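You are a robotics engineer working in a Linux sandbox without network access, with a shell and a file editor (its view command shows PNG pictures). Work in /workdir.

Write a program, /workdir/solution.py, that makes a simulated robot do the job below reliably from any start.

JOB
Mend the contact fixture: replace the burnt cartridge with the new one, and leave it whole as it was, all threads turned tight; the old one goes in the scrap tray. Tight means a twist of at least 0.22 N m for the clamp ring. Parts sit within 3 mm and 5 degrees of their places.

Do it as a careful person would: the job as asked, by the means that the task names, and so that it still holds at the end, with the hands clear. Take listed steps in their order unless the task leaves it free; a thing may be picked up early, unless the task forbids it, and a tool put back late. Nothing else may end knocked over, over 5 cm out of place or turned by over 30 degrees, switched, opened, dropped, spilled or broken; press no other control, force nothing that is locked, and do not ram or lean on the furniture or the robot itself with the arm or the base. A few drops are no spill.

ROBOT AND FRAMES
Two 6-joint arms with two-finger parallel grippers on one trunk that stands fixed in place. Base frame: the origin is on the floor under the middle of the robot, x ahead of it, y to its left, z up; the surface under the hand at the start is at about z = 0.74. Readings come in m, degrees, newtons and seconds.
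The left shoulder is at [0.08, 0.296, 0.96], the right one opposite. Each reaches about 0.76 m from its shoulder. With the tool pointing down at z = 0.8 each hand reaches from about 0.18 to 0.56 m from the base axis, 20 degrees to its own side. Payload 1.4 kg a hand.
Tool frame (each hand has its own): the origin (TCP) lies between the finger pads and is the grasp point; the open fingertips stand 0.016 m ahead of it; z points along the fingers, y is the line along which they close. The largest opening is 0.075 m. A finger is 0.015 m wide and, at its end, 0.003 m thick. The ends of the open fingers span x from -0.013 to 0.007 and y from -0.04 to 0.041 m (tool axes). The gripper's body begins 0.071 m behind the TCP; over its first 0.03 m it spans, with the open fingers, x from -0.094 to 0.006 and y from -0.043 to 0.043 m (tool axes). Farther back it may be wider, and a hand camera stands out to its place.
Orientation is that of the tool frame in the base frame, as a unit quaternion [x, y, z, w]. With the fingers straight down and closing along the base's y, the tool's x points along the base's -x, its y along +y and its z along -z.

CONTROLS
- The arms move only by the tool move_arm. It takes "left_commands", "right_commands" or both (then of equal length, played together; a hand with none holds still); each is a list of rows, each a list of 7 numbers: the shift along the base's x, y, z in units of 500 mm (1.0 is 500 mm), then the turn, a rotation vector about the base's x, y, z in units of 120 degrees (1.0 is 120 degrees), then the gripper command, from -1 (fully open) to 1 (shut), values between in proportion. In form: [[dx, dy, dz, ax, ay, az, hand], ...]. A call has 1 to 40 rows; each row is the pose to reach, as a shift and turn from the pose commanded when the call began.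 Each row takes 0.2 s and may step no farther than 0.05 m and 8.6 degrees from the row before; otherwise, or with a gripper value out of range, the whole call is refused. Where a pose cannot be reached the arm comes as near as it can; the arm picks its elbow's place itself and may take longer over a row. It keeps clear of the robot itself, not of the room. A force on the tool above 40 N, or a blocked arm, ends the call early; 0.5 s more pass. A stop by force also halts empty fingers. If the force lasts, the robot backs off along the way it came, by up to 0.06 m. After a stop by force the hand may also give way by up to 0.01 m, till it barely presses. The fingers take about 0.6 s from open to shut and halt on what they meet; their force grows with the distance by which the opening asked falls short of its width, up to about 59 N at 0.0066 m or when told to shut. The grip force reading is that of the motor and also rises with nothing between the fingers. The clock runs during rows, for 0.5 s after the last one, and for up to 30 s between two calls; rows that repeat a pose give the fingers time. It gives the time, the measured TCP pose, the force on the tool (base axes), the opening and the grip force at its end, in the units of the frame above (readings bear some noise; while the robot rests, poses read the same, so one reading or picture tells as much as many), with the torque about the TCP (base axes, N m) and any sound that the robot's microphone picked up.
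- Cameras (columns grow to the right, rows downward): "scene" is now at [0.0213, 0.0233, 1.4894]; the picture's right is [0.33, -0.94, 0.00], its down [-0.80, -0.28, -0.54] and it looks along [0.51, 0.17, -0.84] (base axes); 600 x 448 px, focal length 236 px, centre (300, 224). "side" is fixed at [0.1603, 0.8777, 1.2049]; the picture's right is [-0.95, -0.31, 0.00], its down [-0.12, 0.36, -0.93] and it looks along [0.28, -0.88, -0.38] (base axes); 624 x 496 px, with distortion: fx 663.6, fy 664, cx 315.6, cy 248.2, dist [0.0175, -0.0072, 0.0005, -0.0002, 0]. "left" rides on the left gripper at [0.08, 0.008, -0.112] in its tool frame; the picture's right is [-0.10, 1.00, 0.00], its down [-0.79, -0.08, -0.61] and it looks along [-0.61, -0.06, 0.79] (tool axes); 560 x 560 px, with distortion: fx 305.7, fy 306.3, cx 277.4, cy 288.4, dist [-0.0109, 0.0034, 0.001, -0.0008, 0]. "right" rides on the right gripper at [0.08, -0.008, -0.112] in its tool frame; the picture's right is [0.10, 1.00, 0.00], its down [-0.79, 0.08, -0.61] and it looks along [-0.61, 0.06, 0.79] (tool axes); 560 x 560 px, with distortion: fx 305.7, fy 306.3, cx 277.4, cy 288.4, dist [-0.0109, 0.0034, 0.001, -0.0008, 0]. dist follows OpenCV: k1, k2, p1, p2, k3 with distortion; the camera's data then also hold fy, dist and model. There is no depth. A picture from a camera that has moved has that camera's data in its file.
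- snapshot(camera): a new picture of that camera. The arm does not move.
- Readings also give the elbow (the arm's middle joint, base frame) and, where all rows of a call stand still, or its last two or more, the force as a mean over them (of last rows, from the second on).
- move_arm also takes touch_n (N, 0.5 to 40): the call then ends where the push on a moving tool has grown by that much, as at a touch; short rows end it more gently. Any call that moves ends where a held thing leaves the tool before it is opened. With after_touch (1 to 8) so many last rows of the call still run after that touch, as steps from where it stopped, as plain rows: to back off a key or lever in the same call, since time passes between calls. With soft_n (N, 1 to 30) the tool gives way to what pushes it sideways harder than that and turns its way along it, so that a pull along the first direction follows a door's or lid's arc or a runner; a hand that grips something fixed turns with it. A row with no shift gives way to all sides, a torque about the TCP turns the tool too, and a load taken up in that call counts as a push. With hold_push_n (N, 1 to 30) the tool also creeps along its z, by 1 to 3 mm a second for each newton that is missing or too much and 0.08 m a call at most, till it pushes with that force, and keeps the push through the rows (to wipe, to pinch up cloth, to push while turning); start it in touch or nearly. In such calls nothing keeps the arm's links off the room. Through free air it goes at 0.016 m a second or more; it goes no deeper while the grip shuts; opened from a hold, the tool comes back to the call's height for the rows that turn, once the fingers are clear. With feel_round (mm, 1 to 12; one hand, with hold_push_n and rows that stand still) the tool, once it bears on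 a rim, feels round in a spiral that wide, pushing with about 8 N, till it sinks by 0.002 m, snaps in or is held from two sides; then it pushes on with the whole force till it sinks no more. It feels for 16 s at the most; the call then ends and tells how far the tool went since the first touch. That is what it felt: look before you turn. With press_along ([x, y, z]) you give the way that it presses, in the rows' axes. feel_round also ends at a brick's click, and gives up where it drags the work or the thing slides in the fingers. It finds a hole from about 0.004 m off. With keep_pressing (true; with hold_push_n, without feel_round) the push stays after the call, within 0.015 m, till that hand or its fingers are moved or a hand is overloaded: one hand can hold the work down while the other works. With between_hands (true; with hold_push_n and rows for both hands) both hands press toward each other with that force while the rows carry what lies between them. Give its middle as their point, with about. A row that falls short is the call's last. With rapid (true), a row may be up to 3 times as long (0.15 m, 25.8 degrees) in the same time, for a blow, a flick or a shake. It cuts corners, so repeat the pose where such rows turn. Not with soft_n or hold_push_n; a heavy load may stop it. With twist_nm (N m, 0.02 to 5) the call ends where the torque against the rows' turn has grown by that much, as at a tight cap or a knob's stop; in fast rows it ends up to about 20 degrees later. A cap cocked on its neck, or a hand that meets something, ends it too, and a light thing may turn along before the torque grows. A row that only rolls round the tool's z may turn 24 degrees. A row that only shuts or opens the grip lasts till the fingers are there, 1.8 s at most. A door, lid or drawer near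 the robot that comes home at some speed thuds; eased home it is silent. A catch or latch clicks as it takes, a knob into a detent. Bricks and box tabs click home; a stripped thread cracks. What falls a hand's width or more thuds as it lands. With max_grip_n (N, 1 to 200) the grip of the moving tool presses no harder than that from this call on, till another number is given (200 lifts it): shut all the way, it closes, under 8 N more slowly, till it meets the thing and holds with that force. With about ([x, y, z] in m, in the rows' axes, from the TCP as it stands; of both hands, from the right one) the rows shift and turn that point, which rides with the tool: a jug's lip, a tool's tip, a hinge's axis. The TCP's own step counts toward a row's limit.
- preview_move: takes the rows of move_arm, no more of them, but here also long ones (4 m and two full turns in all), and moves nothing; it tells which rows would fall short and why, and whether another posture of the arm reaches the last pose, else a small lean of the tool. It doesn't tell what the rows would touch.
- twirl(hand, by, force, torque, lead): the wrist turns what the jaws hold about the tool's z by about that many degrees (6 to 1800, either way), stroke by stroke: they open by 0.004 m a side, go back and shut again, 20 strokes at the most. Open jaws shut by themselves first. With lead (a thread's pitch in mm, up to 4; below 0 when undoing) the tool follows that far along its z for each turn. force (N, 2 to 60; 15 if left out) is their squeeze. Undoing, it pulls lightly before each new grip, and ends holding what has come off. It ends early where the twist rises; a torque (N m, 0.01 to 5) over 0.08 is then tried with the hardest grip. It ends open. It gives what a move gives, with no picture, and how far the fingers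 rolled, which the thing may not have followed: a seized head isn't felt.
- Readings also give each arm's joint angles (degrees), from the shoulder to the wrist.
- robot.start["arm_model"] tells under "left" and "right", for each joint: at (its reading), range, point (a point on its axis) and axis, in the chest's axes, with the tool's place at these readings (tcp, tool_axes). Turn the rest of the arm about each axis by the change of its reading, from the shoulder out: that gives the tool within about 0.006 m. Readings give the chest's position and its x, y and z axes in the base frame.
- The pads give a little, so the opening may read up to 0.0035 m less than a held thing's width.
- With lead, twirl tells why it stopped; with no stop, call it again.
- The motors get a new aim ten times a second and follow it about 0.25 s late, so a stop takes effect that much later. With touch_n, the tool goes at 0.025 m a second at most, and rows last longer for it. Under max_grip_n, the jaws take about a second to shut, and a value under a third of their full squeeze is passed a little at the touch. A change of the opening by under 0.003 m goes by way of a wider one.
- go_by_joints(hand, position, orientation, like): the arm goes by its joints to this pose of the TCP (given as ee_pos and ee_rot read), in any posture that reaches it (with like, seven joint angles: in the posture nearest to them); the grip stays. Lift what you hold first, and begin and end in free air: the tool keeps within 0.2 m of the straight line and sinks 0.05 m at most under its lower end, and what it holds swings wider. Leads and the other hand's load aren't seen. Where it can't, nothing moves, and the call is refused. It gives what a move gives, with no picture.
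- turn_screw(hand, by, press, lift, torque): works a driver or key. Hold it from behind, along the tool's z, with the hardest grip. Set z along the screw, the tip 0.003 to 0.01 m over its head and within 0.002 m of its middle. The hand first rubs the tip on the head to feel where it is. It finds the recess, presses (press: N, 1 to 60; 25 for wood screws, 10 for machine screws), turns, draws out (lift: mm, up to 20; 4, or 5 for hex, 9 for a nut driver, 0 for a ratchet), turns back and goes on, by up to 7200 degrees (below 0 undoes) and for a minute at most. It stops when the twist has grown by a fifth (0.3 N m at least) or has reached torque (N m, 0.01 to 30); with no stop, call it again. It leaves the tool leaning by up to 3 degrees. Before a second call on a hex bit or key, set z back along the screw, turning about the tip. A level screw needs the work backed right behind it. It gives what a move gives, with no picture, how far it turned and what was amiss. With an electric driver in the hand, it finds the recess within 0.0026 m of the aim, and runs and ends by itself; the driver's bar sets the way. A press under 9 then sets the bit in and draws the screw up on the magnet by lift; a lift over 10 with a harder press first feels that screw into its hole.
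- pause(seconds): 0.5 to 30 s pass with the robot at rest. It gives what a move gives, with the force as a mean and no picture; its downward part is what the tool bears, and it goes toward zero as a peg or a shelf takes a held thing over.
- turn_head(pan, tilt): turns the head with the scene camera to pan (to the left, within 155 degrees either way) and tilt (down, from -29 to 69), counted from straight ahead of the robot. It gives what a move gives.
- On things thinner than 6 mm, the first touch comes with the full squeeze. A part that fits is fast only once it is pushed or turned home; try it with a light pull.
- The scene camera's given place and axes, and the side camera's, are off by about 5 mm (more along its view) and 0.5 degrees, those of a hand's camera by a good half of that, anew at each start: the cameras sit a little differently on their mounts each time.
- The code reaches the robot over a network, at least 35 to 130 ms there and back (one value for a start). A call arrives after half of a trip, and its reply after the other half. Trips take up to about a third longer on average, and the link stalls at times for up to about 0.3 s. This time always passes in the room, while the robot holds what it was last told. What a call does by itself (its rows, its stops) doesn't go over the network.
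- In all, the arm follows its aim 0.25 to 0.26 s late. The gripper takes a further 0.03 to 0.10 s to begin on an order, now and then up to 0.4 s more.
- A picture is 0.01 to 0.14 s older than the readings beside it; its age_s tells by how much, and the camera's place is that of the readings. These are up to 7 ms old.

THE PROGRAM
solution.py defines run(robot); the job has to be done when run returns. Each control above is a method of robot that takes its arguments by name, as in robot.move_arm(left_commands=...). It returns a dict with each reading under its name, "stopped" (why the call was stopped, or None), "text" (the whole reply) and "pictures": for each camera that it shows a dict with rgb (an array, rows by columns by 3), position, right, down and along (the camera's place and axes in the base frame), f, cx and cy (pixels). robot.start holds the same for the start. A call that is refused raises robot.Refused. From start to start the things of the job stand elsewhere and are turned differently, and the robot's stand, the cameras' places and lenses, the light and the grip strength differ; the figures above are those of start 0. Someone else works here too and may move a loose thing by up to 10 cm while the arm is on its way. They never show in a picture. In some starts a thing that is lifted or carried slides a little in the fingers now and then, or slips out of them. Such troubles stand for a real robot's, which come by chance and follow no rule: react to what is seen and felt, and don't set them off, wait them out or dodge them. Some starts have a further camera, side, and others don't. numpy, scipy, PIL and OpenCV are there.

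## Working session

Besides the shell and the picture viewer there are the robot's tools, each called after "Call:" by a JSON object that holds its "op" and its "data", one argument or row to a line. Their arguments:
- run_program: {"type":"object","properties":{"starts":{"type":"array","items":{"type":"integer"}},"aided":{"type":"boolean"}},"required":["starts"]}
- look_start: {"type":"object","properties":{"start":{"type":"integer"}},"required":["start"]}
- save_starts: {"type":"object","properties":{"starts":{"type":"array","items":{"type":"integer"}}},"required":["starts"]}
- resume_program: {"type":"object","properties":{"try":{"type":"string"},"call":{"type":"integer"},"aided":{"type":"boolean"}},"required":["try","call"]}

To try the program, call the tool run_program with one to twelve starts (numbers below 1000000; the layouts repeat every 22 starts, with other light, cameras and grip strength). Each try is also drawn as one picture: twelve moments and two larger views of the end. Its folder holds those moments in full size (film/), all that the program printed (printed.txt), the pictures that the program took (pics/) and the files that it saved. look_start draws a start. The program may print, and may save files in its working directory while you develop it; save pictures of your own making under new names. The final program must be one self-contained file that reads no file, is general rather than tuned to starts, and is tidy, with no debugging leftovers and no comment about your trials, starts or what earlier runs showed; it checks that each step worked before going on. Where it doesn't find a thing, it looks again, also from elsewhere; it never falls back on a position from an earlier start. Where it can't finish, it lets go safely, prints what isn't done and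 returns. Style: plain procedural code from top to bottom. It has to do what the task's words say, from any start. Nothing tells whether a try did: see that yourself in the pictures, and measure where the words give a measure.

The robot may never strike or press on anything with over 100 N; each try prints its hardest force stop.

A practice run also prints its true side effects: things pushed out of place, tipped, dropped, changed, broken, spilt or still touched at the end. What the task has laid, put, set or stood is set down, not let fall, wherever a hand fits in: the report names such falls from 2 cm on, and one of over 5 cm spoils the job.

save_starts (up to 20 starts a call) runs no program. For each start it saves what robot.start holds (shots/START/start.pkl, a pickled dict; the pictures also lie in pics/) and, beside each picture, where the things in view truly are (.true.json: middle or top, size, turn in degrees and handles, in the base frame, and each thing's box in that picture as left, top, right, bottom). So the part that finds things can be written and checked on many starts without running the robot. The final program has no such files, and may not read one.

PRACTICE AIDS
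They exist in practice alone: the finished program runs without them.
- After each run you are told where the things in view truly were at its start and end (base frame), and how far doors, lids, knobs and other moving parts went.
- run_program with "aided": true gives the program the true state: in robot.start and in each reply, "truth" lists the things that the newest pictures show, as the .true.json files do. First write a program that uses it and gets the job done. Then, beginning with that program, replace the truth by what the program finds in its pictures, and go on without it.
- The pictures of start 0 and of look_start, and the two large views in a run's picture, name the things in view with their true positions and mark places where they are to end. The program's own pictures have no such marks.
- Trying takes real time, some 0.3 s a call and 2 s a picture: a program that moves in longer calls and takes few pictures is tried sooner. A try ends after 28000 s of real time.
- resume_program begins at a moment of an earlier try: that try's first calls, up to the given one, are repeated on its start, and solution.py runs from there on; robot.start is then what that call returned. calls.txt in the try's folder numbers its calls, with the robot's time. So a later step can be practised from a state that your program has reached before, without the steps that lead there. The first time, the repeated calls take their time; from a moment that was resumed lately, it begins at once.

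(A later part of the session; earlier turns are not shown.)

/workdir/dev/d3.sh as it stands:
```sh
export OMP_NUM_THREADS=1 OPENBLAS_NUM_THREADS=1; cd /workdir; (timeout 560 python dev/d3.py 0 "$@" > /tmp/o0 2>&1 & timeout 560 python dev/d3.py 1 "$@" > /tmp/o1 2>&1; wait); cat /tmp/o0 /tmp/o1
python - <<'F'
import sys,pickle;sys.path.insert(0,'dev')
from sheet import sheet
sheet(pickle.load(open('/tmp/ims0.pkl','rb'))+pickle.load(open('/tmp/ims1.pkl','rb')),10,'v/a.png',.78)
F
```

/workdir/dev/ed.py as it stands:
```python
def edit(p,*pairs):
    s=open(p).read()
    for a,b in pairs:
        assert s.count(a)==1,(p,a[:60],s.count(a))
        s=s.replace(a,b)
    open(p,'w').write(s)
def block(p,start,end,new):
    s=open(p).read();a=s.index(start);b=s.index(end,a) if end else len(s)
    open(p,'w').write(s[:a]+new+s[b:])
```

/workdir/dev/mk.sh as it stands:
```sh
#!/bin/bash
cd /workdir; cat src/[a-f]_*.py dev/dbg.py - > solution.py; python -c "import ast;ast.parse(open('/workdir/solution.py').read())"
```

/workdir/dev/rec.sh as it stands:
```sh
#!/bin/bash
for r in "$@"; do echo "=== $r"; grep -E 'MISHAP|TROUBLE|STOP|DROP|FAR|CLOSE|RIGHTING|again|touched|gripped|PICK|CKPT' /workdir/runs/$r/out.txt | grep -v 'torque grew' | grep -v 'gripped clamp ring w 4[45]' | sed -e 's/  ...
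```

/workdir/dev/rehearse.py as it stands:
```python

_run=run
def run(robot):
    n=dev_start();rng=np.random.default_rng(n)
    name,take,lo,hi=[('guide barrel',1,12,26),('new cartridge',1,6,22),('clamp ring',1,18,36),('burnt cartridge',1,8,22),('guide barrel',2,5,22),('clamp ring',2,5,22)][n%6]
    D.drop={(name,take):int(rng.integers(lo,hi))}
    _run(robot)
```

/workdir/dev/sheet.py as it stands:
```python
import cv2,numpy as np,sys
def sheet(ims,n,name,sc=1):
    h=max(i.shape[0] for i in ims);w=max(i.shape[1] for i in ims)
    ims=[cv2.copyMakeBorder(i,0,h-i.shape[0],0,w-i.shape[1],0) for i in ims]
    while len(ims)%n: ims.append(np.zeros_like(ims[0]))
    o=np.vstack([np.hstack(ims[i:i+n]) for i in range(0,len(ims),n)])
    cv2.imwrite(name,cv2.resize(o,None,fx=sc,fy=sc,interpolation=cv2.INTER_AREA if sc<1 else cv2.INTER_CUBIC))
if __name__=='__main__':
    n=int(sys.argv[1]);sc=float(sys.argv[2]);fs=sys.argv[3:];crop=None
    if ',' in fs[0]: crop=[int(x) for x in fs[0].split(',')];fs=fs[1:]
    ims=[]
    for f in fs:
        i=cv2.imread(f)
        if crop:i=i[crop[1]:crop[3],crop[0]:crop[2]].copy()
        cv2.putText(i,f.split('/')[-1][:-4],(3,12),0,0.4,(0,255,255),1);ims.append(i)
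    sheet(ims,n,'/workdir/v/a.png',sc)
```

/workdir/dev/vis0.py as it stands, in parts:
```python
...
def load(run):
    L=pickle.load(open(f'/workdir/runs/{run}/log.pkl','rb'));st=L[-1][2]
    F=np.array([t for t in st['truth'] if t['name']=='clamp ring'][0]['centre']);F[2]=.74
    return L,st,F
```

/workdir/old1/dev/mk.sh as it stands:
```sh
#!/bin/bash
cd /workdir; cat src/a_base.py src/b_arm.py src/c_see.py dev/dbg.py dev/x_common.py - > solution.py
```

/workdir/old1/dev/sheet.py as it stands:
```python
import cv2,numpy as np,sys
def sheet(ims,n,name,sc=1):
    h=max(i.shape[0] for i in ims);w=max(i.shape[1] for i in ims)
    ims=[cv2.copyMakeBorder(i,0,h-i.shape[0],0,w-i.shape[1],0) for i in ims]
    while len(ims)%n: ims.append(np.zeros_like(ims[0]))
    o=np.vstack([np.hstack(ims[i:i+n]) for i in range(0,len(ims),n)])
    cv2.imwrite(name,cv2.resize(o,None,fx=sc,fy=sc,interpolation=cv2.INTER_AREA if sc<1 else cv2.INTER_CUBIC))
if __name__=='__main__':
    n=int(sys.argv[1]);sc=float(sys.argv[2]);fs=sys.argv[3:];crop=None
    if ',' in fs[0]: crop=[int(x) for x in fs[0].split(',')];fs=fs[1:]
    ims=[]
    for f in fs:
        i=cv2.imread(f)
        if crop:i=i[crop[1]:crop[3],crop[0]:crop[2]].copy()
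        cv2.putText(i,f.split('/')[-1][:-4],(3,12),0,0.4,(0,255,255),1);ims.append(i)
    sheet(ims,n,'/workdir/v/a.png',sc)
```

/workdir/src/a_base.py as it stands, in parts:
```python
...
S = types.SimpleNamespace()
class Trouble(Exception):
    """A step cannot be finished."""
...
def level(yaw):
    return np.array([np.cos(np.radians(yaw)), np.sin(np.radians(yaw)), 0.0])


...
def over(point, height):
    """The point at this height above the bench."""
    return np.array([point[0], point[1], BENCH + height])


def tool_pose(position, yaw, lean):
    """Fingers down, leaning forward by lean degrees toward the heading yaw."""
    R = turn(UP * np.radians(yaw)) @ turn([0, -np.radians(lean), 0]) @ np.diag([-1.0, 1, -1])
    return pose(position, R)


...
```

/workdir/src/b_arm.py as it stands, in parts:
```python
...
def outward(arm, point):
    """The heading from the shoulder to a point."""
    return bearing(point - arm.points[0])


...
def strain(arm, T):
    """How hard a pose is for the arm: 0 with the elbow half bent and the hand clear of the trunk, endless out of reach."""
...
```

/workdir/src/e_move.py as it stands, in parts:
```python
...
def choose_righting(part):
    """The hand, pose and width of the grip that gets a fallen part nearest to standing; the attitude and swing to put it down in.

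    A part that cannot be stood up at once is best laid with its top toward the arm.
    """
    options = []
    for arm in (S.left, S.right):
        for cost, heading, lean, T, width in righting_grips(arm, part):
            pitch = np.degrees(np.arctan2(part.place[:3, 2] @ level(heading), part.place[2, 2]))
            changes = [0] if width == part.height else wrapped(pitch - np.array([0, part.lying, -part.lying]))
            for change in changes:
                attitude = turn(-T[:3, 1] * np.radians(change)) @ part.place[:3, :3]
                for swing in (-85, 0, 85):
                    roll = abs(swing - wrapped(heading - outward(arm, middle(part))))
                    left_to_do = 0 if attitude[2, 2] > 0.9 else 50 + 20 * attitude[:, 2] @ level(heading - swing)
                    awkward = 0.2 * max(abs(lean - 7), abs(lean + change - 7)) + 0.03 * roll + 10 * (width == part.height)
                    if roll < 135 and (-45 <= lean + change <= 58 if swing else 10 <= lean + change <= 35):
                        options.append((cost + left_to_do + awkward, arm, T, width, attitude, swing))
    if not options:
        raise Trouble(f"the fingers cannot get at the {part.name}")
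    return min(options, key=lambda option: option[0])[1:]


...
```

```bash
cd /workdir; sed -e 's/    except Trouble as e:txt+=.*/    except Trouble as e:\n        txt+=" TROUBLE "+str(e)+f" [{arm.name} {dev_plan(arm,part,T)} w{w} sw{sw} att {tilt(pose(0,att)):.0f}]"\n        for q in ([.3,arm.side*.1],[.35,arm.side*.15],[.4,arm.side*.05],[.42,arm.side*.2]):\n            U=carrying_pose(arm,over(q,0));txt+=f"\\n     {q} {dev_plan(arm,part,U)} strain {strain(arm,U)} q {np.degrees(joints_for(arm,U)[0]).round(0)} room {room(apply(U,gripper_points(arm, part.width + 0.03, 6)),part,False):.3f}"/' dev/d10.py > /tmp/d10b.py; export OMP_NUM_THREADS=1 OPENBLAS_NUM_THREADS=1; (timeout 500 python /tmp/d10b.py 1 30 > /tmp/p1 2>&1 & timeout 500 python /tmp/d10b.py 2 30 > /tmp/p2 2>&1; wait); grep -A4 -E 'TROUBLE|Error' /tmp/p1 /tmp/p2 | cut -c1-250; python - <<'E'
import pickle,numpy as np
s=pickle.load(open('/workdir/shots/0/start.pkl','rb'))
print(s['arm_model']['left']['range'],s['arm_model']['right']['range'])
E
```

```text
/tmp/p1:guide  [ 0.35 -0.02] t180 | r s -91 l 46 z 24 w33 > s -85 l -38 z 20 t96 TROUBLE there is no place for the guide barrel [right s 93 l -38 z 20 w0.033 sw85 att 0]
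/tmp/p1-     [0.3, -0.1] s 86 l 58 z 34 strain inf q [  18.   41.  112.   52.   36. -118.] room 0.032
/tmp/p1-     [0.35, -0.15] s 86 l 58 z 34 strain inf q [   6.   43.  109.   53.   36. -118.] room 0.039
/tmp/p1-     [0.4, -0.05] s 86 l 58 z 34 strain 0 q [  20.   56.   80.   61.   34. -111.] room 0.000
/tmp/p1-     [0.42, -0.2] s 86 l 58 z 34 strain inf q [  -3.   49.   96.   56.   35. -115.] room 0.014 5s
--
/tmp/p2:guide  [ 0.38 -0.13] t96 TROUBLE there is no place for the guide barrel [right s 64 l -38 z 20 w0.033 sw85 att 0]
/tmp/p2-     [0.3, -0.1] s 86 l 58 z 34 strain inf q [  18.   41.  112.   52.   36. -118.] room 0.032
/tmp/p2-     [0.35, -0.15] s 86 l 58 z 34 strain inf q [   6.   43.  109.   53.   36. -118.] room 0.039
/tmp/p2-     [0.4, -0.05] s 86 l 58 z 34 strain 0 q [  20.   56.   80.   61.   34. -111.] room 0.000
/tmp/p2-     [0.42, -0.2] s 86 l 58 z 34 strain inf q [  -3.   49.   96.   56.   35. -115.] room 0.014 3s
[[-148.0, 173.0], [-88.0, 118.0], [0.0, 0.0], [2.0, 175.0], [-88.0, 88.0], [2.0, 178.0], [-118.0, 118.0]] [[-148.0, 173.0], [-88.0, 118.0], [0.0, 0.0], [2.0, 175.0], [-88.0, 88.0], [2.0, 178.0], [-118.0, 118.0]]
```

```bash
cd /workdir; python - <<'E'
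exec(open('dev/ed.py').read())
edit('src/e_move.py',('for swing in (-85, 0, 85):','for swing in (-85, -70, 0, 70, 85):'),
('''options.append((cost + left_to_do + awkward, arm, T, width, attitude, swing))
    if not options:
        raise Trouble(f"the fingers cannot get at the {part.name}")
    return min(options, key=lambda option: option[0])[1:]
''','''options.append((cost + left_to_do + awkward, lean + change, arm, T, width, attitude, swing))
    for _, lean, arm, T, width, attitude, swing in sorted(options, key=lambda option: option[0]):
        out = outward(arm, S.fix[:3, 3])
        if strain(arm, tool_pose(over(arm.points[0] + 0.33 * level(out), 0.03), out + swing, lean)) < 15:
            return arm, T, width, attitude, swing
    raise Trouble(f"the fingers cannot get at the {part.name}")
'''))
E
dev/mk.sh </dev/null; export OMP_NUM_THREADS=1 OPENBLAS_NUM_THREADS=1; (timeout 500 python /tmp/d10b.py 1 40 > /tmp/p1 2>&1 & timeout 500 python /tmp/d10b.py 2 40 > /tmp/p2 2>&1; wait); grep -c . /tmp/p1 /tmp/p2; grep -A4 -E 'TROUBLE|Error' /tmp/p1 /tmp/p2 | cut -c1-250; cat /tmp/p1 /tmp/p2 | awk -F'|' '{print NF-1}' | sort | uniq -c; head -20 /tmp/p2 | cut -c1-200
```

```text
/tmp/p1:40
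/tmp/p2:40
     22 1
     56 2
      2 3
guide  [0.46 0.19] t180 | l s -61 l 52 z 23 w33 > s -70 l -32 z 20 t96 | l s -72 l 52 z 19 w33 > s -69 l -44 z 36 t0 4s
new ca [ 0.25 -0.19] t90 | r s 27 l 4 z 16 w41 > s 85 l 4 z 16 t90 | l s 86 l 52 z 15 w16 > s 84 l -38 z 30 t0 3s
guide  [ 0.38 -0.13] t96 | r s 64 l -38 z 20 w33 > s 71 l 58 z 34 t0 2s
burnt  [0.53 0.16] t90 | l s -49 l 16 z 17 w41 > s 85 l 16 z 17 t90 | r s 88 l -38 z 16 w16 > s 86 l 52 z 29 t0 3s
clamp  [ 0.31 -0.02] t180 | r s 61 l 52 z 15 w45 > s 69 l -38 z 29 t90 | r s 71 l 52 z 27 w45 > s 69 l -38 z 17 t0 3s
guide  [ 0.5  -0.03] t96 | r s -71 l 52 z 19 w33 > s -69 l -44 z 36 t0 2s
new ca [ 0.33 -0.16] t90 | r s 78 l 52 z 15 w16 > s 69 l -38 z 30 t0 1s
guide  [0.38 0.24] t96 | l s 18 l 10 z 22 w33 > s 0 l 10 z 22 t96 | r s -88 l 52 z 19 w33 > s -84 l -44 z 36 t0 3s
burnt  [ 0.4  -0.03] t90 | r s 114 l 10 z 16 w16 > s 0 l 10 z 16 t90 | l s 78 l 52 z 15 w16 > s 69 l -38 z 30 t0 2s
clamp  [ 0.29 -0.06] t180 | r s 61 l 52 z 15 w45 > s 69 l -38 z 29 t90 | r s 71 l 52 z 27 w45 > s 69 l -38 z 17 t0 3s
guide  [ 0.3  -0.19] t96 | r s 103 l 10 z 21 w33 > s 0 l 10 z 21 t96 | r s 0 l 52 z 18 w33 > s 69 l -44 z 36 t0 3s
new ca [0.4  0.04] t90 | l s -9 l 46 z 18 w16 > s -68 l -44 z 30 t0 1s
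guide  [0.43 0.27] t96 | l s -60 l 52 z 19 w33 > s -69 l -44 z 36 t0 2s
burnt  [ 0.31 -0.02] t90 | r s 60 l -32 z 17 w16 > s 71 l 58 z 28 t0 1s
clamp  [ 0.27 -0.08] t180 | r s 61 l 52 z 15 w45 > s 69 l -38 z 29 t90 | r s 71 l 52 z 27 w45 > s 69 l -38 z 17 t0 3s
guide  [0.54 0.16] t180 | l s 61 l 52 z 23 w33 > s 70 l -32 z 20 t96 | l s 72 l 52 z 19 w33 > s 69 l -44 z 36 t0 4s
new ca [ 0.37 -0.1 ] t90 | r s -5 l 46 z 16 w16 > s -69 l -44 z 30 t0 1s
guide  [ 0.27 -0.28] t96 | r s 61 l -38 z 20 w33 > s 71 l 58 z 34 t0 2s
burnt  [ 0.36 -0.18] t90 | r s -61 l 4 z 16 w41 > s 70 l 4 z 16 t90 | r s -20 l 52 z 15 w16 > s -69 l -38 z 30 t0 3s
clamp  [0.37 0.06] t180 | l s -61 l 52 z 15 w45 > s -69 l -38 z 28 t90 | l s -71 l 52 z 27 w45 > s -69 l -38 z 17 t0 3s
```

```bash
cd /workdir; bash dev/d3.sh guide 2>&1 | cut -c1-150 | tail -30; dev/mk.sh < dev/rehearse.py
```

```text
200 guide 0 far 0.51 tilt 0 err [-0. -1.  0.] close 0.71 alt 0.48 tilt 0 err [-0. -0.  0.] sure [1, 1] 6s
202 guide 96 far 0.76 tilt 96 err [-1. -1.  0.] close 0.83 alt 0.70 tilt 96 err [ 0. -2.  0.] sure [1, 1] 5s
204 guide 96 far 0.65 tilt 96 err [ 1. -1.  0.] close 0.67 alt 0.66 tilt 96 err [ 3. -4.  0.] sure [1, 1] 5s
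206 guide 96 far 0.69 tilt 96 err [2. 3. 0.] close 0.83 alt 0.70 tilt 96 err [3. 3. 0.] sure [1, 1] 8s
208 guide 96 far 0.69 tilt 96 err [-0.  0.  0.] close 0.65 alt 0.62 tilt 96 err [-0. -1.  0.] sure [1, 1] 9s
210 guide 96 far 0.64 tilt 96 err [-2.  0.  0.] close 0.78 alt 0.66 tilt 96 err [-2. -1.  0.] sure [1, 1] 7s
303 guide 96 far 0.49 tilt 96 err [4. 1. 0.] 8s
201 guide 0 far 0.52 tilt 0 err [ 0. -0.  0.] close 0.73 alt 0.49 tilt 0 err [0. 0. 0.] sure [1, 1] 9s
203 guide 0 far 0.53 tilt 0 err [0. 0. 0.] close 0.67 alt 0.43 tilt 0 err [-0.  0.  0.] sure [1, 1] 7s
205 guide 180 far 0.49 tilt 96 err [ 34.  26. -10.] close 0.65 alt 0.53 tilt 180 err [0. 0. 0.] sure [1, 1] 9s
209 guide 0 far 0.60 tilt 0 err [-0. -0.  0.] close 0.79 alt 0.53 tilt 0 err [-0. -0.  0.] sure [1, 1] 7s
211 guide 96 far 0.55 tilt 113 err [-1. -1.  7.] close 0.63 alt 0.59 tilt 96 err [2. 2. 0.] sure [1, 1] 11s
```

Call:
{"op": "run_program", "data": {
  "starts": [400,405,406,408,411,412,413,414,415,416,417,418],
  "aided": true
}}

```text
start 400: the program ran to its end; ended at 719 s after 433 calls; force stops 0; side effects: none; picture: runs/025_start400/film.png
truly, at the start (base frame, m): new cartridge middle [0.321, 0.039, 0.76], turned -157.0 degrees; guide barrel middle [0.48, 0.1, 0.814], turned -90.0 degrees; clamp ring middle [0.48, 0.1, 0.79], turned -90.0 degrees; scrap tray top [0.49, 0.3, 0.744], turned -90.0 degrees; scrap tray middle [0.49, 0.3, 0.754], turned -90.0 degrees; spares holder middle [0.49, -0.08, 0.749], turned -90.0 degrees
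truly, at the end (base frame, m): new cartridge middle [0.48, 0.1, 0.794], turned -136.0 degrees; guide barrel middle [0.48, 0.1, 0.814], turned -74.0 degrees; clamp ring middle [0.48, 0.1, 0.79], turned -52.0 degrees; burnt cartridge middle [0.498, 0.3, 0.764], turned -65.0 degrees; scrap tray top [0.49, 0.3, 0.744], turned -90.0 degrees; scrap tray middle [0.49, 0.3, 0.754], turned -90.0 degrees; spares holder middle [0.49, -0.08, 0.749], turned -90.0 degrees
Mishap: the guide barrel slipped out of the fingers.
The fixture is mended.

start 405: the program ran to its end; ended at 786 s after 454 calls; force stops 0; side effects: none; picture: runs/025_start405/film.png
truly, at the start (base frame, m): new cartridge middle [0.401, -0.005, 0.76], turned -138.0 degrees; guide barrel middle [0.48, 0.1, 0.814], turned -90.0 degrees; clamp ring middle [0.48, 0.1, 0.79], turned -90.0 degrees; scrap tray top [0.49, 0.3, 0.744], turned -90.0 degrees; spares holder middle [0.49, -0.08, 0.749], turned -90.0 degrees; scrap tray middle [0.49, 0.3, 0.754], turned -90.0 degrees
truly, at the end (base frame, m): new cartridge middle [0.48, 0.1, 0.794], turned -119.0 degrees; guide barrel middle [0.48, 0.1, 0.814], turned -90.0 degrees; clamp ring middle [0.48, 0.1, 0.79], turned -48.0 degrees; burnt cartridge middle [0.497, 0.299, 0.764], turned -93.0 degrees; scrap tray top [0.49, 0.3, 0.744], turned -90.0 degrees; scrap tray middle [0.49, 0.3, 0.754], turned -90.0 degrees; spares holder middle [0.49, -0.08, 0.749], turned -90.0 degrees
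Mishap: the burnt cartridge slipped out of the fingers.
The fixture is mended.

start 406: the program ran to its end; ended at 885 s after 517 calls; force stops 0; side effects: none; picture: runs/025_start406/film.png
truly, at the start (base frame, m): new cartridge middle [0.555, -0.269, 0.76], turned -21.0 degrees; guide barrel middle [0.48, -0.1, 0.814], turned -90.0 degrees; clamp ring middle [0.48, -0.1, 0.79], turned -90.0 degrees; scrap tray top [0.49, 0.1, 0.744], turned -90.0 degrees; spares holder middle [0.49, -0.28, 0.749], turned -90.0 degrees; scrap tray middle [0.49, 0.1, 0.754], turned -90.0 degrees
truly, at the end (base frame, m): new cartridge middle [0.48, -0.1, 0.794], turned 3.0 degrees; guide barrel middle [0.48, -0.1, 0.814], turned -158.0 degrees; clamp ring middle [0.48, -0.1, 0.79], turned -169.0 degrees; burnt cartridge middle [0.507, 0.09, 0.764], turned -71.0 degrees; scrap tray top [0.49, 0.1, 0.744], turned -90.0 degrees; spares holder middle [0.49, -0.28, 0.749], turned -90.0 degrees; scrap tray middle [0.49, 0.1, 0.754], turned -90.0 degrees
Mishap: the guide barrel slipped out of the fingers.
Mishap: the guide barrel slipped out of the fingers.
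Mishap: the fingers missed the guide barrel.
Mishap: the right arm fell short of a pose.
The fixture is mended.

start 408: the program ran to its end; ended at 773 s after 461 calls; force stops 0; side effects: none; picture: runs/025_start408/film.png
truly, at the start (base frame, m): new cartridge middle [0.422, -0.235, 0.76], turned -35.0 degrees; guide barrel middle [0.48, 0.05, 0.814], turned -90.0 degrees; clamp ring middle [0.48, 0.05, 0.79], turned -90.0 degrees; scrap tray top [0.49, 0.25, 0.744], turned -90.0 degrees; scrap tray middle [0.49, 0.25, 0.754], turned -90.0 degrees; spares holder middle [0.49, -0.13, 0.749], turned -90.0 degrees
truly, at the end (base frame, m): new cartridge middle [0.48, 0.05, 0.794], turned -6.0 degrees; guide barrel middle [0.48, 0.05, 0.814], turned -100.0 degrees; clamp ring middle [0.48, 0.05, 0.79], turned -70.0 degrees; burnt cartridge middle [0.499, 0.249, 0.764], turned -66.0 degrees; scrap tray top [0.49, 0.25, 0.744], turned -90.0 degrees; scrap tray middle [0.49, 0.25, 0.754], turned -90.0 degrees; spares holder middle [0.49, -0.13, 0.749], turned -90.0 degrees
Mishap: the guide barrel slipped out of the fingers.
The fixture is mended.

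start 411: the program ran to its end; ended at 750 s after 435 calls; force stops 0; side effects: none; picture: runs/025_start411/film.png
truly, at the start (base frame, m): new cartridge middle [0.421, -0.118, 0.76], turned -136.0 degrees; guide barrel middle [0.48, 0.0, 0.814], turned -90.0 degrees; clamp ring middle [0.48, 0.0, 0.79], turned -90.0 degrees; scrap tray top [0.49, 0.2, 0.744], turned -90.0 degrees; spares holder middle [0.49, -0.18, 0.749], turned -90.0 degrees; scrap tray middle [0.49, 0.2, 0.754], turned -90.0 degrees
truly, at the end (base frame, m): new cartridge middle [0.48, 0.0, 0.794], turned -132.0 degrees; guide barrel middle [0.48, 0.0, 0.814], turned -90.0 degrees; clamp ring middle [0.48, 0.0, 0.79], turned -168.0 degrees; burnt cartridge middle [0.496, 0.197, 0.764], turned -24.0 degrees; scrap tray top [0.49, 0.2, 0.744], turned -90.0 degrees; spares holder middle [0.49, -0.18, 0.749], turned -90.0 degrees; scrap tray middle [0.49, 0.2, 0.754], turned -90.0 degrees
Mishap: the burnt cartridge slipped out of the fingers.
The fixture is mended.

start 412: the program ran to its end; ended at 651 s after 399 calls; force stops 0; side effects: none; picture: runs/025_start412/film.png
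truly, at the start (base frame, m): new cartridge middle [0.422, -0.268, 0.76], turned -173.0 degrees; guide barrel middle [0.48, -0.05, 0.814], turned -90.0 degrees; clamp ring middle [0.48, -0.05, 0.79], turned -90.0 degrees; scrap tray top [0.49, 0.15, 0.744], turned -90.0 degrees; spares holder middle [0.49, -0.23, 0.749], turned -90.0 degrees; scrap tray middle [0.49, 0.15, 0.754], turned -90.0 degrees
truly, at the end (base frame, m): new cartridge middle [0.48, -0.05, 0.794], turned -144.0 degrees; guide barrel middle [0.366, 0.207, 0.764], turned -141.0 degrees; clamp ring middle [0.381, -0.089, 0.749], turned -31.0 degrees; burnt cartridge middle [0.503, 0.145, 0.764], turned -70.0 degrees; scrap tray top [0.49, 0.15, 0.744], turned -90.0 degrees; scrap tray middle [0.49, 0.15, 0.754], turned -90.0 degrees; first repair tote middle [0.76, 0.41, 0.777], turned -90.0 degrees
Mishap: the guide barrel slipped out of the fingers.
Mishap: the guide barrel slipped out of the fingers.
Mishap: the guide barrel slipped out of the fingers.
Mishap: the guide barrel is not where it was.
Mishap: the right arm fell short of a pose.
Mishap: the right arm fell short of a pose.
Mishap: the right arm fell short of a pose.
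Mishap: the right arm fell short of a pose.
Mishap: the right arm fell short of a pose.
Mishap: the right arm fell short of a pose.
Giving up: too much went wrong.
The right hand did not get clear: the right arm fell short of a pose.
Not done: put the guide barrel back; screw the clamp ring tight.

start 413: the program ran to its end; ended at 740 s after 434 calls; force stops 0; side effects: none; picture: runs/025_start413/film.png
truly, at the start (base frame, m): new cartridge middle [0.314, -0.003, 0.76], turned 128.0 degrees; guide barrel middle [0.48, 0.05, 0.814], turned -90.0 degrees; clamp ring middle [0.48, 0.05, 0.79], turned -90.0 degrees; scrap tray top [0.49, 0.25, 0.744], turned -90.0 degrees; scrap tray middle [0.49, 0.25, 0.754], turned -90.0 degrees; spares holder middle [0.49, -0.13, 0.749], turned -90.0 degrees
truly, at the end (base frame, m): new cartridge middle [0.48, 0.05, 0.794], turned 148.0 degrees; guide barrel middle [0.48, 0.05, 0.814], turned -86.0 degrees; clamp ring middle [0.48, 0.05, 0.79], turned 73.0 degrees; burnt cartridge middle [0.496, 0.248, 0.764], turned -64.0 degrees; scrap tray top [0.49, 0.25, 0.744], turned -90.0 degrees; scrap tray middle [0.49, 0.25, 0.754], turned -90.0 degrees; spares holder middle [0.49, -0.13, 0.749], turned -90.0 degrees
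Mishap: the clamp ring slipped out of the fingers.
Mishap: the clamp ring does not go all the way down.
The fixture is mended.

start 414: the program ran to its end; ended at 649 s after 365 calls; force stops 0; side effects: none; picture: runs/025_start414/film.png
truly, at the start (base frame, m): new cartridge middle [0.408, 0.035, 0.76], turned -65.0 degrees; guide barrel middle [0.53, 0.1, 0.814], turned -90.0 degrees; clamp ring middle [0.53, 0.1, 0.79], turned -90.0 degrees; scrap tray top [0.54, 0.3, 0.744], turned -90.0 degrees; scrap tray middle [0.54, 0.3, 0.754], turned -90.0 degrees; spares holder middle [0.54, -0.08, 0.749], turned -90.0 degrees
truly, at the end (base frame, m): new cartridge middle [0.53, 0.1, 0.794], turned -51.0 degrees; guide barrel middle [0.53, 0.1, 0.814], turned -90.0 degrees; clamp ring middle [0.53, 0.1, 0.79], turned -53.0 degrees; burnt cartridge middle [0.547, 0.299, 0.764], turned -67.0 degrees; scrap tray top [0.54, 0.3, 0.744], turned -90.0 degrees; scrap tray middle [0.54, 0.3, 0.754], turned -90.0 degrees; spares holder middle [0.54, -0.08, 0.749], turned -90.0 degrees
Mishap: the guide barrel slipped out of the fingers.
The fixture is mended.

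start 415: the program ran to its end; ended at 943 s after 567 calls; force stops 0; side effects: none; picture: runs/025_start415/film.png
truly, at the start (base frame, m): new cartridge middle [0.561, 0.0, 0.76], turned -132.0 degrees; guide barrel middle [0.48, -0.1, 0.814], turned -90.0 degrees; clamp ring middle [0.48, -0.1, 0.79], turned -90.0 degrees; scrap tray top [0.49, 0.1, 0.744], turned -90.0 degrees; spares holder middle [0.49, -0.28, 0.749], turned -90.0 degrees; scrap tray middle [0.49, 0.1, 0.754], turned -90.0 degrees
truly, at the end (base frame, m): new cartridge middle [0.48, -0.1, 0.794], turned -89.0 degrees; guide barrel middle [0.48, -0.1, 0.814], turned -90.0 degrees; clamp ring middle [0.48, -0.1, 0.79], turned -50.0 degrees; burnt cartridge middle [0.513, 0.083, 0.764], turned -72.0 degrees; scrap tray top [0.498, 0.09, 0.744], turned -91.0 degrees; spares holder middle [0.49, -0.28, 0.749], turned -90.0 degrees; scrap tray middle [0.498, 0.09, 0.754], turned -91.0 degrees
Mishap: the new cartridge slipped out of the fingers.
Mishap: the new cartridge does not go all the way down.
The fixture is mended.

start 416: the program ran to its end; ended at 625 s after 360 calls; force stops 0; side effects: none; picture: runs/025_start416/film.png
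truly, at the start (base frame, m): new cartridge middle [0.555, -0.221, 0.76], turned -119.0 degrees; guide barrel middle [0.48, -0.05, 0.814], turned -90.0 degrees; clamp ring middle [0.48, -0.05, 0.79], turned -90.0 degrees; scrap tray top [0.49, 0.15, 0.744], turned -90.0 degrees; spares holder middle [0.49, -0.23, 0.749], turned -90.0 degrees; scrap tray middle [0.49, 0.15, 0.754], turned -90.0 degrees
truly, at the end (base frame, m): new cartridge middle [0.48, -0.05, 0.794], turned -95.0 degrees; guide barrel middle [0.48, -0.05, 0.814], turned -90.0 degrees; clamp ring middle [0.48, -0.05, 0.79], turned -52.0 degrees; burnt cartridge middle [0.502, 0.146, 0.764], turned -68.0 degrees; scrap tray top [0.49, 0.15, 0.744], turned -90.0 degrees; spares holder middle [0.49, -0.23, 0.749], turned -90.0 degrees; scrap tray middle [0.49, 0.15, 0.754], turned -90.0 degrees
Mishap: the clamp ring slipped out of the fingers.
The fixture is mended.

start 417: the program ran to its end; ended at 764 s after 438 calls; force stops 0; side effects: none; picture: runs/025_start417/film.png
truly, at the start (base frame, m): new cartridge middle [0.553, 0.168, 0.76], turned 175.0 degrees; guide barrel middle [0.48, 0.1, 0.814], turned -90.0 degrees; clamp ring middle [0.48, 0.1, 0.79], turned -90.0 degrees; scrap tray top [0.49, 0.3, 0.744], turned -90.0 degrees; scrap tray middle [0.49, 0.3, 0.754], turned -90.0 degrees; spares holder middle [0.49, -0.08, 0.749], turned -90.0 degrees
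truly, at the end (base frame, m): new cartridge middle [0.48, 0.1, 0.794], turned 165.0 degrees; guide barrel middle [0.48, 0.1, 0.814], turned -90.0 degrees; clamp ring middle [0.48, 0.1, 0.79], turned -167.0 degrees; burnt cartridge middle [0.494, 0.3, 0.764], turned -82.0 degrees; scrap tray top [0.49, 0.3, 0.744], turned -90.0 degrees; scrap tray middle [0.49, 0.3, 0.754], turned -90.0 degrees; spares holder middle [0.49, -0.08, 0.749], turned -90.0 degrees
Mishap: the burnt cartridge slipped out of the fingers.
The fixture is mended.

start 418: the program ran to its end; ended at 850 s after 527 calls; force stops 0; side effects: none; picture: runs/025_start418/film.png
truly, at the start (base frame, m): new cartridge middle [0.384, 0.128, 0.76], turned -145.0 degrees; guide barrel middle [0.48, 0.1, 0.814], turned -90.0 degrees; clamp ring middle [0.48, 0.1, 0.79], turned -90.0 degrees; scrap tray top [0.49, 0.3, 0.744], turned -90.0 degrees; scrap tray middle [0.49, 0.3, 0.754], turned -90.0 degrees; spares holder middle [0.49, -0.08, 0.749], turned -90.0 degrees
truly, at the end (base frame, m): new cartridge middle [0.48, 0.1, 0.794], turned -143.0 degrees; guide barrel middle [0.48, 0.1, 0.814], turned 172.0 degrees; clamp ring middle [0.48, 0.1, 0.79], turned -53.0 degrees; burnt cartridge middle [0.5, 0.301, 0.764], turned -63.0 degrees; scrap tray top [0.49, 0.3, 0.744], turned -90.0 degrees; scrap tray middle [0.49, 0.3, 0.754], turned -90.0 degrees; spares holder middle [0.49, -0.08, 0.749], turned -90.0 degrees
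Mishap: the guide barrel slipped out of the fingers.
Mishap: the guide barrel slipped out of the fingers.
Mishap: the guide barrel slipped out of the fingers.
The fixture is mended.
```

```bash
cd /workdir; H=50 W=170 dev/rec.sh 025_start412; grep -n -B3 -A1 'fell short' runs/025_start412/out.txt | cut -c1-260 | head -30; grep -n -B4 -A1 'fell short' runs/025_start406/out.txt | cut -c1-260 | head -12
```

```text
=== 025_start412
[357s c210] DROP ('guide barrel', 2) [-106. 54.7 13.9] 25
[364s c211] MISHAP the guide barrel slipped out of the fingers
[393s c235] FAR guide barrel [((0.6), 'mid [-182. 9. 14.] tilt 96 top->8 err [ 1. -1. 0.] true tilt 96'), ((0.6), 'mid [-182. 10. 14.] tilt 96 top->4 err [ 1. -0. 0.] tru
[408s c240] CLOSE guide barrel 0.74 mid [-183. 11. 14.] tilt 96 top->180 err [0. 1. 0.] true tilt 96
[408s c240] CKPT 240 240
[408s c240] RIGHTING guide barrel right swing -47 lean 10 z 22 0.033 96 0
[416s c244] again 0.61 [-1. 0. 0. 0. 0. 0.] mid [-184. 11. 14.] tilt 96 top->180 err [-1. 1. 0.] true tilt 96
[427s c252] touched [ 0. 0.7 -4.7 -0.1 -0. 0.1] w 47.0 g 0.1
[430s c254] gripped guide barrel w 23.5 g 46.0
[433s c255] STOP right stopped in row 4 (right hand): the held thing left the tool; the commanded pose is now the measured one w 0.0 g 38.9
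[433s c255] MISHAP the guide barrel slipped out of the fingers
[462s c279] FAR guide barrel [((0.65), 'mid [-187. 7. 14.] tilt 96 top->179 err [-1. -1. 0.] true tilt 95'), ((0.63), 'mid [-187. 7. 14.] tilt 96 top->180 err [-1. -1. 0.
[477s c284] CLOSE guide barrel 0.74 mid [-187. 8. 14.] tilt 96 top->177 err [-1. 0. 0.] true tilt 95
[477s c284] CKPT 284 284
[477s c284] RIGHTING guide barrel right swing 41 lean 4 z 22 0.048 96 85
[485s c288] again 0.67 [1. 6.9 0. 0. 0. 6.9] mid [-186. 12. 14.] tilt 96 top->-176 err [0. 4. 0.] true tilt 95
[497s c296] touched [ 1. 0.3 -6.2 0. -0.1 -0.1] w 61.8 g 0.1
[500s c298] gripped guide barrel w 48.1 g 42.7
[506s c301] STOP right stopped in row 10 (right hand): the held thing left the tool; the commanded pose is now the measured one w 0.0 g 18.5
[506s c301] MISHAP the guide barrel slipped out of the fingers
[539s c325] FAR guide barrel [((0.76), 'mid [-27. 64. 14.] tilt 96 top->-160 err [-0. -0. 0.] true tilt 96'), ((0.76), 'mid [-27. 64. 14.] tilt 96 top->-157 err [-0. -0. 
[557s c330] CLOSE guide barrel 0.79 mid [-27. 64. 14.] tilt 96 top->-159 err [ 0. -0. 0.] true tilt 96
[557s c330] CKPT 330 330
[557s c330] RIGHTING guide barrel left swing 60 lean 52 z 24 0.033 0 70
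[565s c334] again 0.59 [2. 1. 0. 0. 0. 0.] mid [-25. 65. 14.] tilt 96 top->-159 err [2. 1. 0.] true tilt 96
[575s c341] touched [ 0.1 -0.5 -0.5 0. -0.3 0. ] w 46.7 g 0.1
[579s c343] gripped guide barrel w 23.2 g 43.5
[608s c363] CLOSE guide barrel 0.56 mid [-113. 259. 24.] tilt 0 top->0 err [ 1. 2. -0.] true tilt 0
[608s c363] CKPT 363 363
[608s c363] PICK guide barrel right 0 38
[623s c370] MISHAP the guide barrel is not where it was
[627s c374] MISHAP the right arm fell short of a pose
[631s c378] MISHAP the right arm fell short of a pose
[635s c382] MISHAP the right arm fell short of a pose
[639s c386] MISHAP the right arm fell short of a pose
[642s c390] MISHAP the right arm fell short of a pose
[646s c394] MISHAP the right arm fell short of a pose
[646s c394] TROUBLE too much went wrong
288-[623s c370]    spot guide barrel 0 [-113.7  263.5    0. ] err [ 0.1  6.4 -0. ] tilt 0.0/0 chg [ 0.   0.  -5.3  0.   0.   0. ]
289-[623s c370] MISHAP the guide barrel is not where it was
290-[627s c374] TEXT right hand out of reach, approached as far as the arm can: row 3 (row 3: the arm would meet the other arm; short by 0.013 m and 0.0 degrees)
291:[627s c374] MISHAP the right arm fell short of a pose
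292-[631s c378] TEXT right hand out of reach, approached as far as the arm can: row 1 (row 1: the arm would meet the other arm; short by 0.007 m and 0.0 degrees)
293:[631s c378] MISHAP the right arm fell short of a pose
294-[635s c382] TEXT right hand out of reach, approached as far as the arm can: row 1 (row 1: the arm would meet the other arm; short by 0.008 m and 0.0 degrees)
295:[635s c382] MISHAP the right arm fell short of a pose
296-[639s c386] TEXT right hand out of reach, approached as far as the arm can: row 1 (row 1: the arm would meet the other arm; short by 0.008 m and 0.0 degrees)
297:[639s c386] MISHAP the right arm fell short of a pose
298-[642s c390] TEXT right hand out of reach, approached as far as the arm can: row 1 (row 1: the arm would meet the other arm; short by 0.008 m and 0.0 degrees)
299:[642s c390] MISHAP the right arm fell short of a pose
300-[646s c394] TEXT right hand out of reach, approached as far as the arm can: row 1 (row 1: the arm would meet the other arm; short by 0.008 m and 0.0 degrees)
301:[646s c394] MISHAP the right arm fell short of a pose
302-[646s c394] TROUBLE too much went wrong
205-[489s c290] CLOSE guide barrel 0.54 mid [-191.   45.   14.] tilt 96 top->-16 err [2. 4. 0.] true tilt 96
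206-[489s c290] CKPT 290 290
207-[489s c290] RIGHTING guide barrel right swing 114 lean 10 z 22 0.033 96 0
208-[500s c293] TEXT right hand out of reach, approached as far as the arm can: row 29 (row 29: joint 6 at its end (1 is at the shoulder); short by 0.001 m and 3.0 degrees)
209:[500s c293] MISHAP the right arm fell short of a pose
210-[505s c297] CKPT 297 297
```

View /workdir/runs/025_start412/film.png

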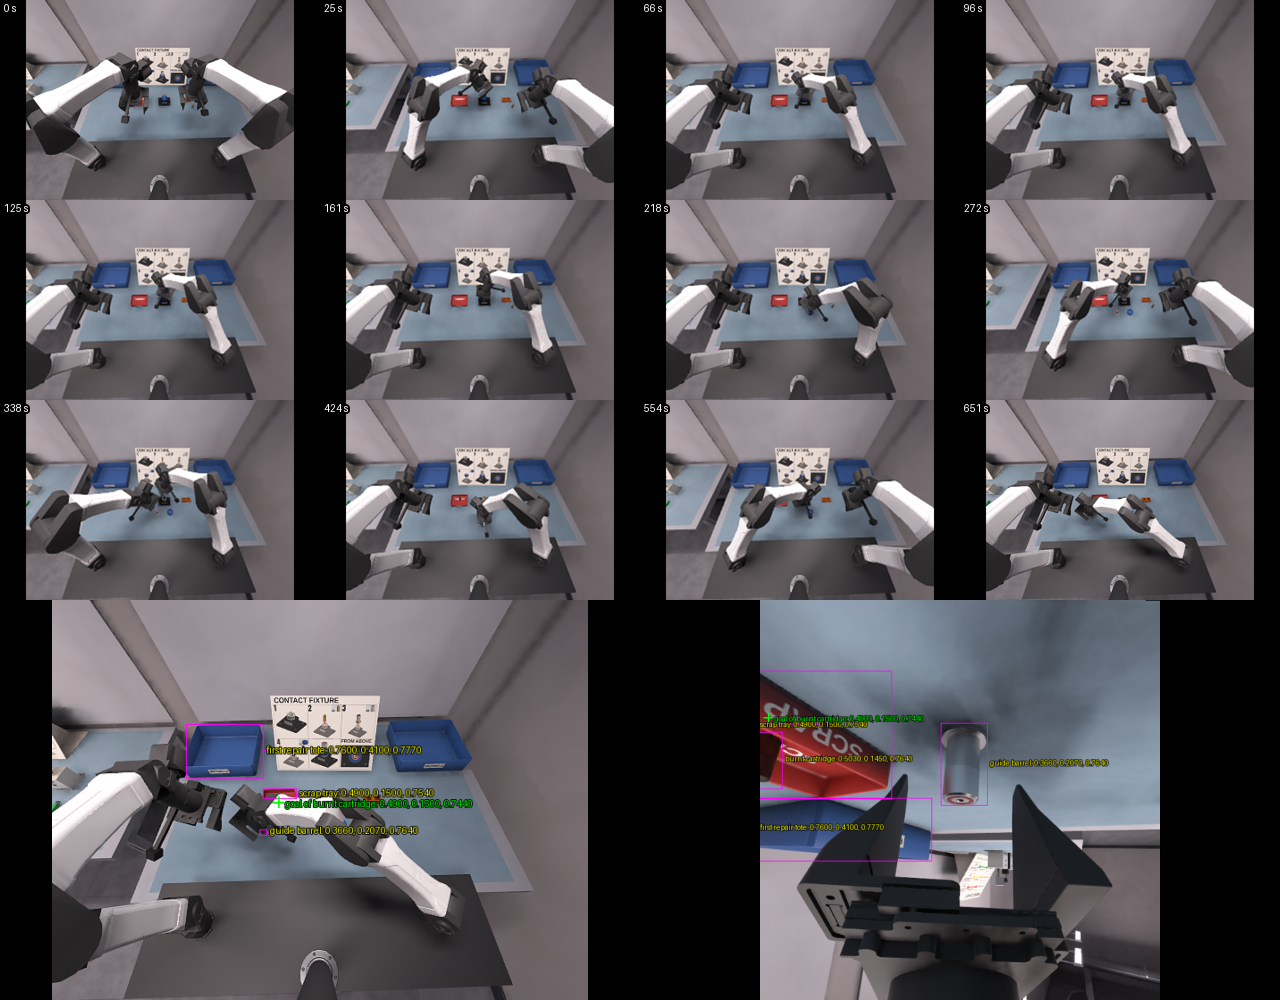

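```bash
cd /workdir; H=40 W=150 dev/rec.sh 025_start418 025_start406 | grep -vE 'CKPT|FAR'; sed -n 276,289p runs/025_start412/out.txt | cut -c1-170
```

```text
=== 025_start418
[232s c134] MISHAP the guide barrel slipped out of the fingers
[270s c163] CLOSE guide barrel 0.8 mid [-182. 130. 14.] tilt 96 top->173 err [-1. -1. 0.] true tilt 96
[270s c163] RIGHTING guide barrel left swing 10 lean 10 z 22 0.033 96 0
[277s c167] again 0.66 [-0.3 0.1 0. 0. 0. -4.6] mid [-182. 132. 14.] tilt 96 top->168 err [-1. 1. 0.] true tilt 96
[288s c176] touched [-1.5 0.1 -5.5 0. 0.5 0.1] w 46.9 g 0.1
[292s c178] gripped guide barrel w 23.5 g 43.4
[293s c180] DROP ('guide barrel', 2) [-162. 128.5 36.9] 20
[299s c181] MISHAP the guide barrel slipped out of the fingers
[338s c210] CLOSE guide barrel 0.84 mid [-199. -21. 14.] tilt 96 top->136 err [-0. 1. 0.] true tilt 96
[338s c210] RIGHTING guide barrel left swing 1 lean 10 z 22 0.033 96 0
[344s c214] again 0.74 [0.7 0.7 0. 0. 0. 2.3] mid [-199. -21. 14.] tilt 96 top->138 err [-0. 1. 0.] true tilt 96
[354s c222] touched [ 0.5 -1.4 -4.5 -0.3 -0.2 -0.1] w 46.9 g 0.1
[358s c224] gripped guide barrel w 23.5 g 42.8
[386s c243] CLOSE guide barrel 0.45 mid [-151. -149. 14.] tilt 96 top->130 err [3. 6. 0.] true tilt 96
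[386s c243] RIGHTING guide barrel right swing -93 lean 10 z 22 0.033 96 0
[395s c247] again 0.7 [-2. -8. 0. 0. 0. 0.] mid [-153. -157. 14.] tilt 96 top->130 err [ 1. -2. 0.] true tilt 96
[406s c256] touched [-0.5 0.6 -5.7 -0.2 -0. -0.2] w 46.9 g 0.0
[410s c258] gripped guide barrel w 23.5 g 42.2
[416s c261] STOP right stopped in row 19 (right hand): the held thing left the tool; the commanded pose is now the measured one w 0.0 g 45.4
[416s c261] MISHAP the guide barrel slipped out of the fingers
[458s c290] CLOSE guide barrel 0.72 mid [ -78. -168. 14.] tilt 96 top->-167 err [-2. 1. 0.] true tilt 96
[458s c290] RIGHTING guide barrel right swing -21 lean 52 z 19 0.033 0 -70
[465s c294] again 0.47 [5.8 0.9 0. 0. 0. 2.3] mid [ -72. -168. 14.] tilt 96 top->-164 err [4. 1. 0.] true tilt 96
[476s c302] touched [ 1.2 1. -4.2 0.4 -0.7 -0. ] w 46.9 g 0.0
[479s c304] gripped guide barrel w 23.5 g 41.2
[507s c324] CLOSE guide barrel 0.53 mid [ -93. -218. 24.] tilt 0 top->0 err [ 1. -1. -0.] true tilt 0
[507s c324] PICK burnt cartridge left 0 22
[522s c332] gripped burnt cartridge w 14.6 g 42.8
[541s c349] PICK new cartridge left 0 22
[557s c359] gripped new cartridge w 14.6 g 42.2
=== 025_start406
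[227s c129] MISHAP the guide barrel slipped out of the fingers
[273s c158] CLOSE guide barrel 0.44 mid [-61. 33. 24.] tilt 0 top->0 err [ 0. 1. -0.] true tilt 0
[273s c158] PICK burnt cartridge left 0 32
[291s c166] gripped burnt cartridge w 14.6 g 41.0
[310s c182] PICK new cartridge right 0 22
[326s c190] gripped new cartridge w 14.8 g 40.8
[353s c209] PICK guide barrel right 0 22
[367s c217] gripped guide barrel w 23.4 g 45.3
[368s c218] DROP ('guide barrel', 2) [-67.4 30.2 13.3] 24
[375s c219] MISHAP the guide barrel slipped out of the fingers
[417s c248] CLOSE guide barrel 0.55 mid [-183. 45. 14.] tilt 96 top->-14 err [8. 3. 0.] true tilt 96
[417s c248] RIGHTING guide barrel right swing -63 lean -38 z 20 0.033 0 -70
[426s c252] again 0.65 [-11.7 -7.1 0. 0. 0. -2.3] mid [-194. 36. 14.] tilt 96 top->-17 err [-3. -6. 0.] true tilt 96
[436s c259] touched [ 2.1 0.8 11.5 -0.3 0.1 -0.4] w 46.8 g 0.1
[441s c261] gripped guide barrel w 0.3 g 0.2
[441s c261] MISHAP the fingers missed the guide barrel
[489s c290] CLOSE guide barrel 0.54 mid [-191. 45. 14.] tilt 96 top->-16 err [2. 4. 0.] true tilt 96
[489s c290] RIGHTING guide barrel right swing 114 lean 10 z 22 0.033 96 0
[500s c293] MISHAP the right arm fell short of a pose
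[505s c297] RIGHTING guide barrel right swing 23 lean 4 z 22 0.048 96 -85
[513s c301] again 0.66 [-1. 0. 0. 0. 0. 0.] mid [-192. 45. 14.] tilt 96 top->-16 err [1. 4. 0.] true tilt 96
[525s c310] touched [ 0.1 0.4 -5.1 0.1 -0.1 0. ] w 62.1 g 0.1
[528s c312] gripped guide barrel w 48.1 g 43.6
[556s c330] CLOSE guide barrel 0.73 mid [-109. 77. 14.] tilt 96 top->-131 err [2. 1. 0.] true tilt 96
[556s c330] RIGHTING guide barrel right swing 5 lean 52 z 19 0.033 0 70
[563s c334] again 0.49 [ 4.4 2.7 0. -0. 0. -4.6] mid [-107. 82. 14.] tilt 96 top->-136 err [4. 6. 0.] true tilt 96
[575s c343] touched [-0.1 1.3 -4.4 0.5 -0.1 0.2] w 47.1 g 0.2
[578s c345] gripped guide barrel w 23.1 g 43.7
[607s c365] CLOSE guide barrel 0.55 mid [-142. 31. 24.] tilt 0 top->0 err [ 0. 0. -0.] true tilt 0
[618s c367]    spot guide barrel 0.28 [-36.3 169.   -0. ] err [ 77.6 -88.   -0. ] tilt 0.0/0 chg [ 76.3 -90.3  -0.   -0.   -0.  -22.9]
[618s c367]    spot guide barrel 0.24 [-23.7 169.6  -0.4] err [ 90.2 -87.4  -0.4] tilt 0.1/0 chg [ 88.8 -89.7  -0.4   0.1   0.  -22.9]
[618s c367]    spot guide barrel 0.26 [-35.4 202.7  -0.8] err [ 78.5 -54.3  -0.8] tilt 0.2/0 chg [ 77.1 -56.7  -0.8  -0.1   0.2 -22.9]
[618s c367]    spot guide barrel 0.16 [-34.  200.6   3. ] err [ 79.9 -56.5   3. ] tilt 0.2/0 chg [ 78.5 -58.8   3.    0.1   0.2 -22.9]
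[618s c367]    spot guide barrel 0.14 [-54.9 239.8   0.6] err [ 58.9 -17.3   0.6] tilt 0.2/0 chg [ 57.6 -19.6   0.6   0.1   0.1 -22.9]
[618s c367]    spot guide barrel 0.86 [-113.7  263.5    5.3] err [0.1 6.4 5.3] tilt 0.1/0 chg [ -1.2   4.2   5.3   0.1   0.1 -22.9]
[618s c367]    spot guide barrel 0.88 [-113.7  263.5    5.3] err [0.1 6.4 5.3] tilt 0.1/0 chg [ -1.2   4.1   5.3   0.1   0.1 -22.9]
[623s c370] look right k88 0 0 [ 0.  0.  0. -0.  0.  0.]
[623s c370]    spot guide barrel 0.18 [-74.9 181.2  -0.2] err [ 38.8 -75.8  -0.2] tilt 0.3/0 chg [ 38.8 -82.3  -5.5  -0.2  -0.2   0. ]
[623s c370]    spot guide barrel 0.15 [-67.2 180.1  -0.7] err [ 46.6 -76.9  -0.7] tilt 0.1/0 chg [ 46.5 -83.4  -6.    0.    0.    0. ]
[623s c370]    spot guide barrel 0.28 [-67.9 185.4  -2.6] err [ 45.9 -71.8  -2.6] tilt 0.2/0 chg [ 45.8 -78.1  -8.    0.1  -0.1  -0. ]
[623s c370]    spot guide barrel 0.02 [-78.3 211.3  -0.6] err [ 35.5 -45.8  -0.6] tilt 0.1/0 chg [ 35.4 -52.2  -6.    0.1   0.1  -0. ]
[623s c370]    spot guide barrel 0 [-113.7  263.5    0. ] err [ 0.1  6.4 -0. ] tilt 0.0/0 chg [ 0.   0.  -5.3  0.   0.   0. ]
[623s c370] MISHAP the guide barrel is not where it was
```

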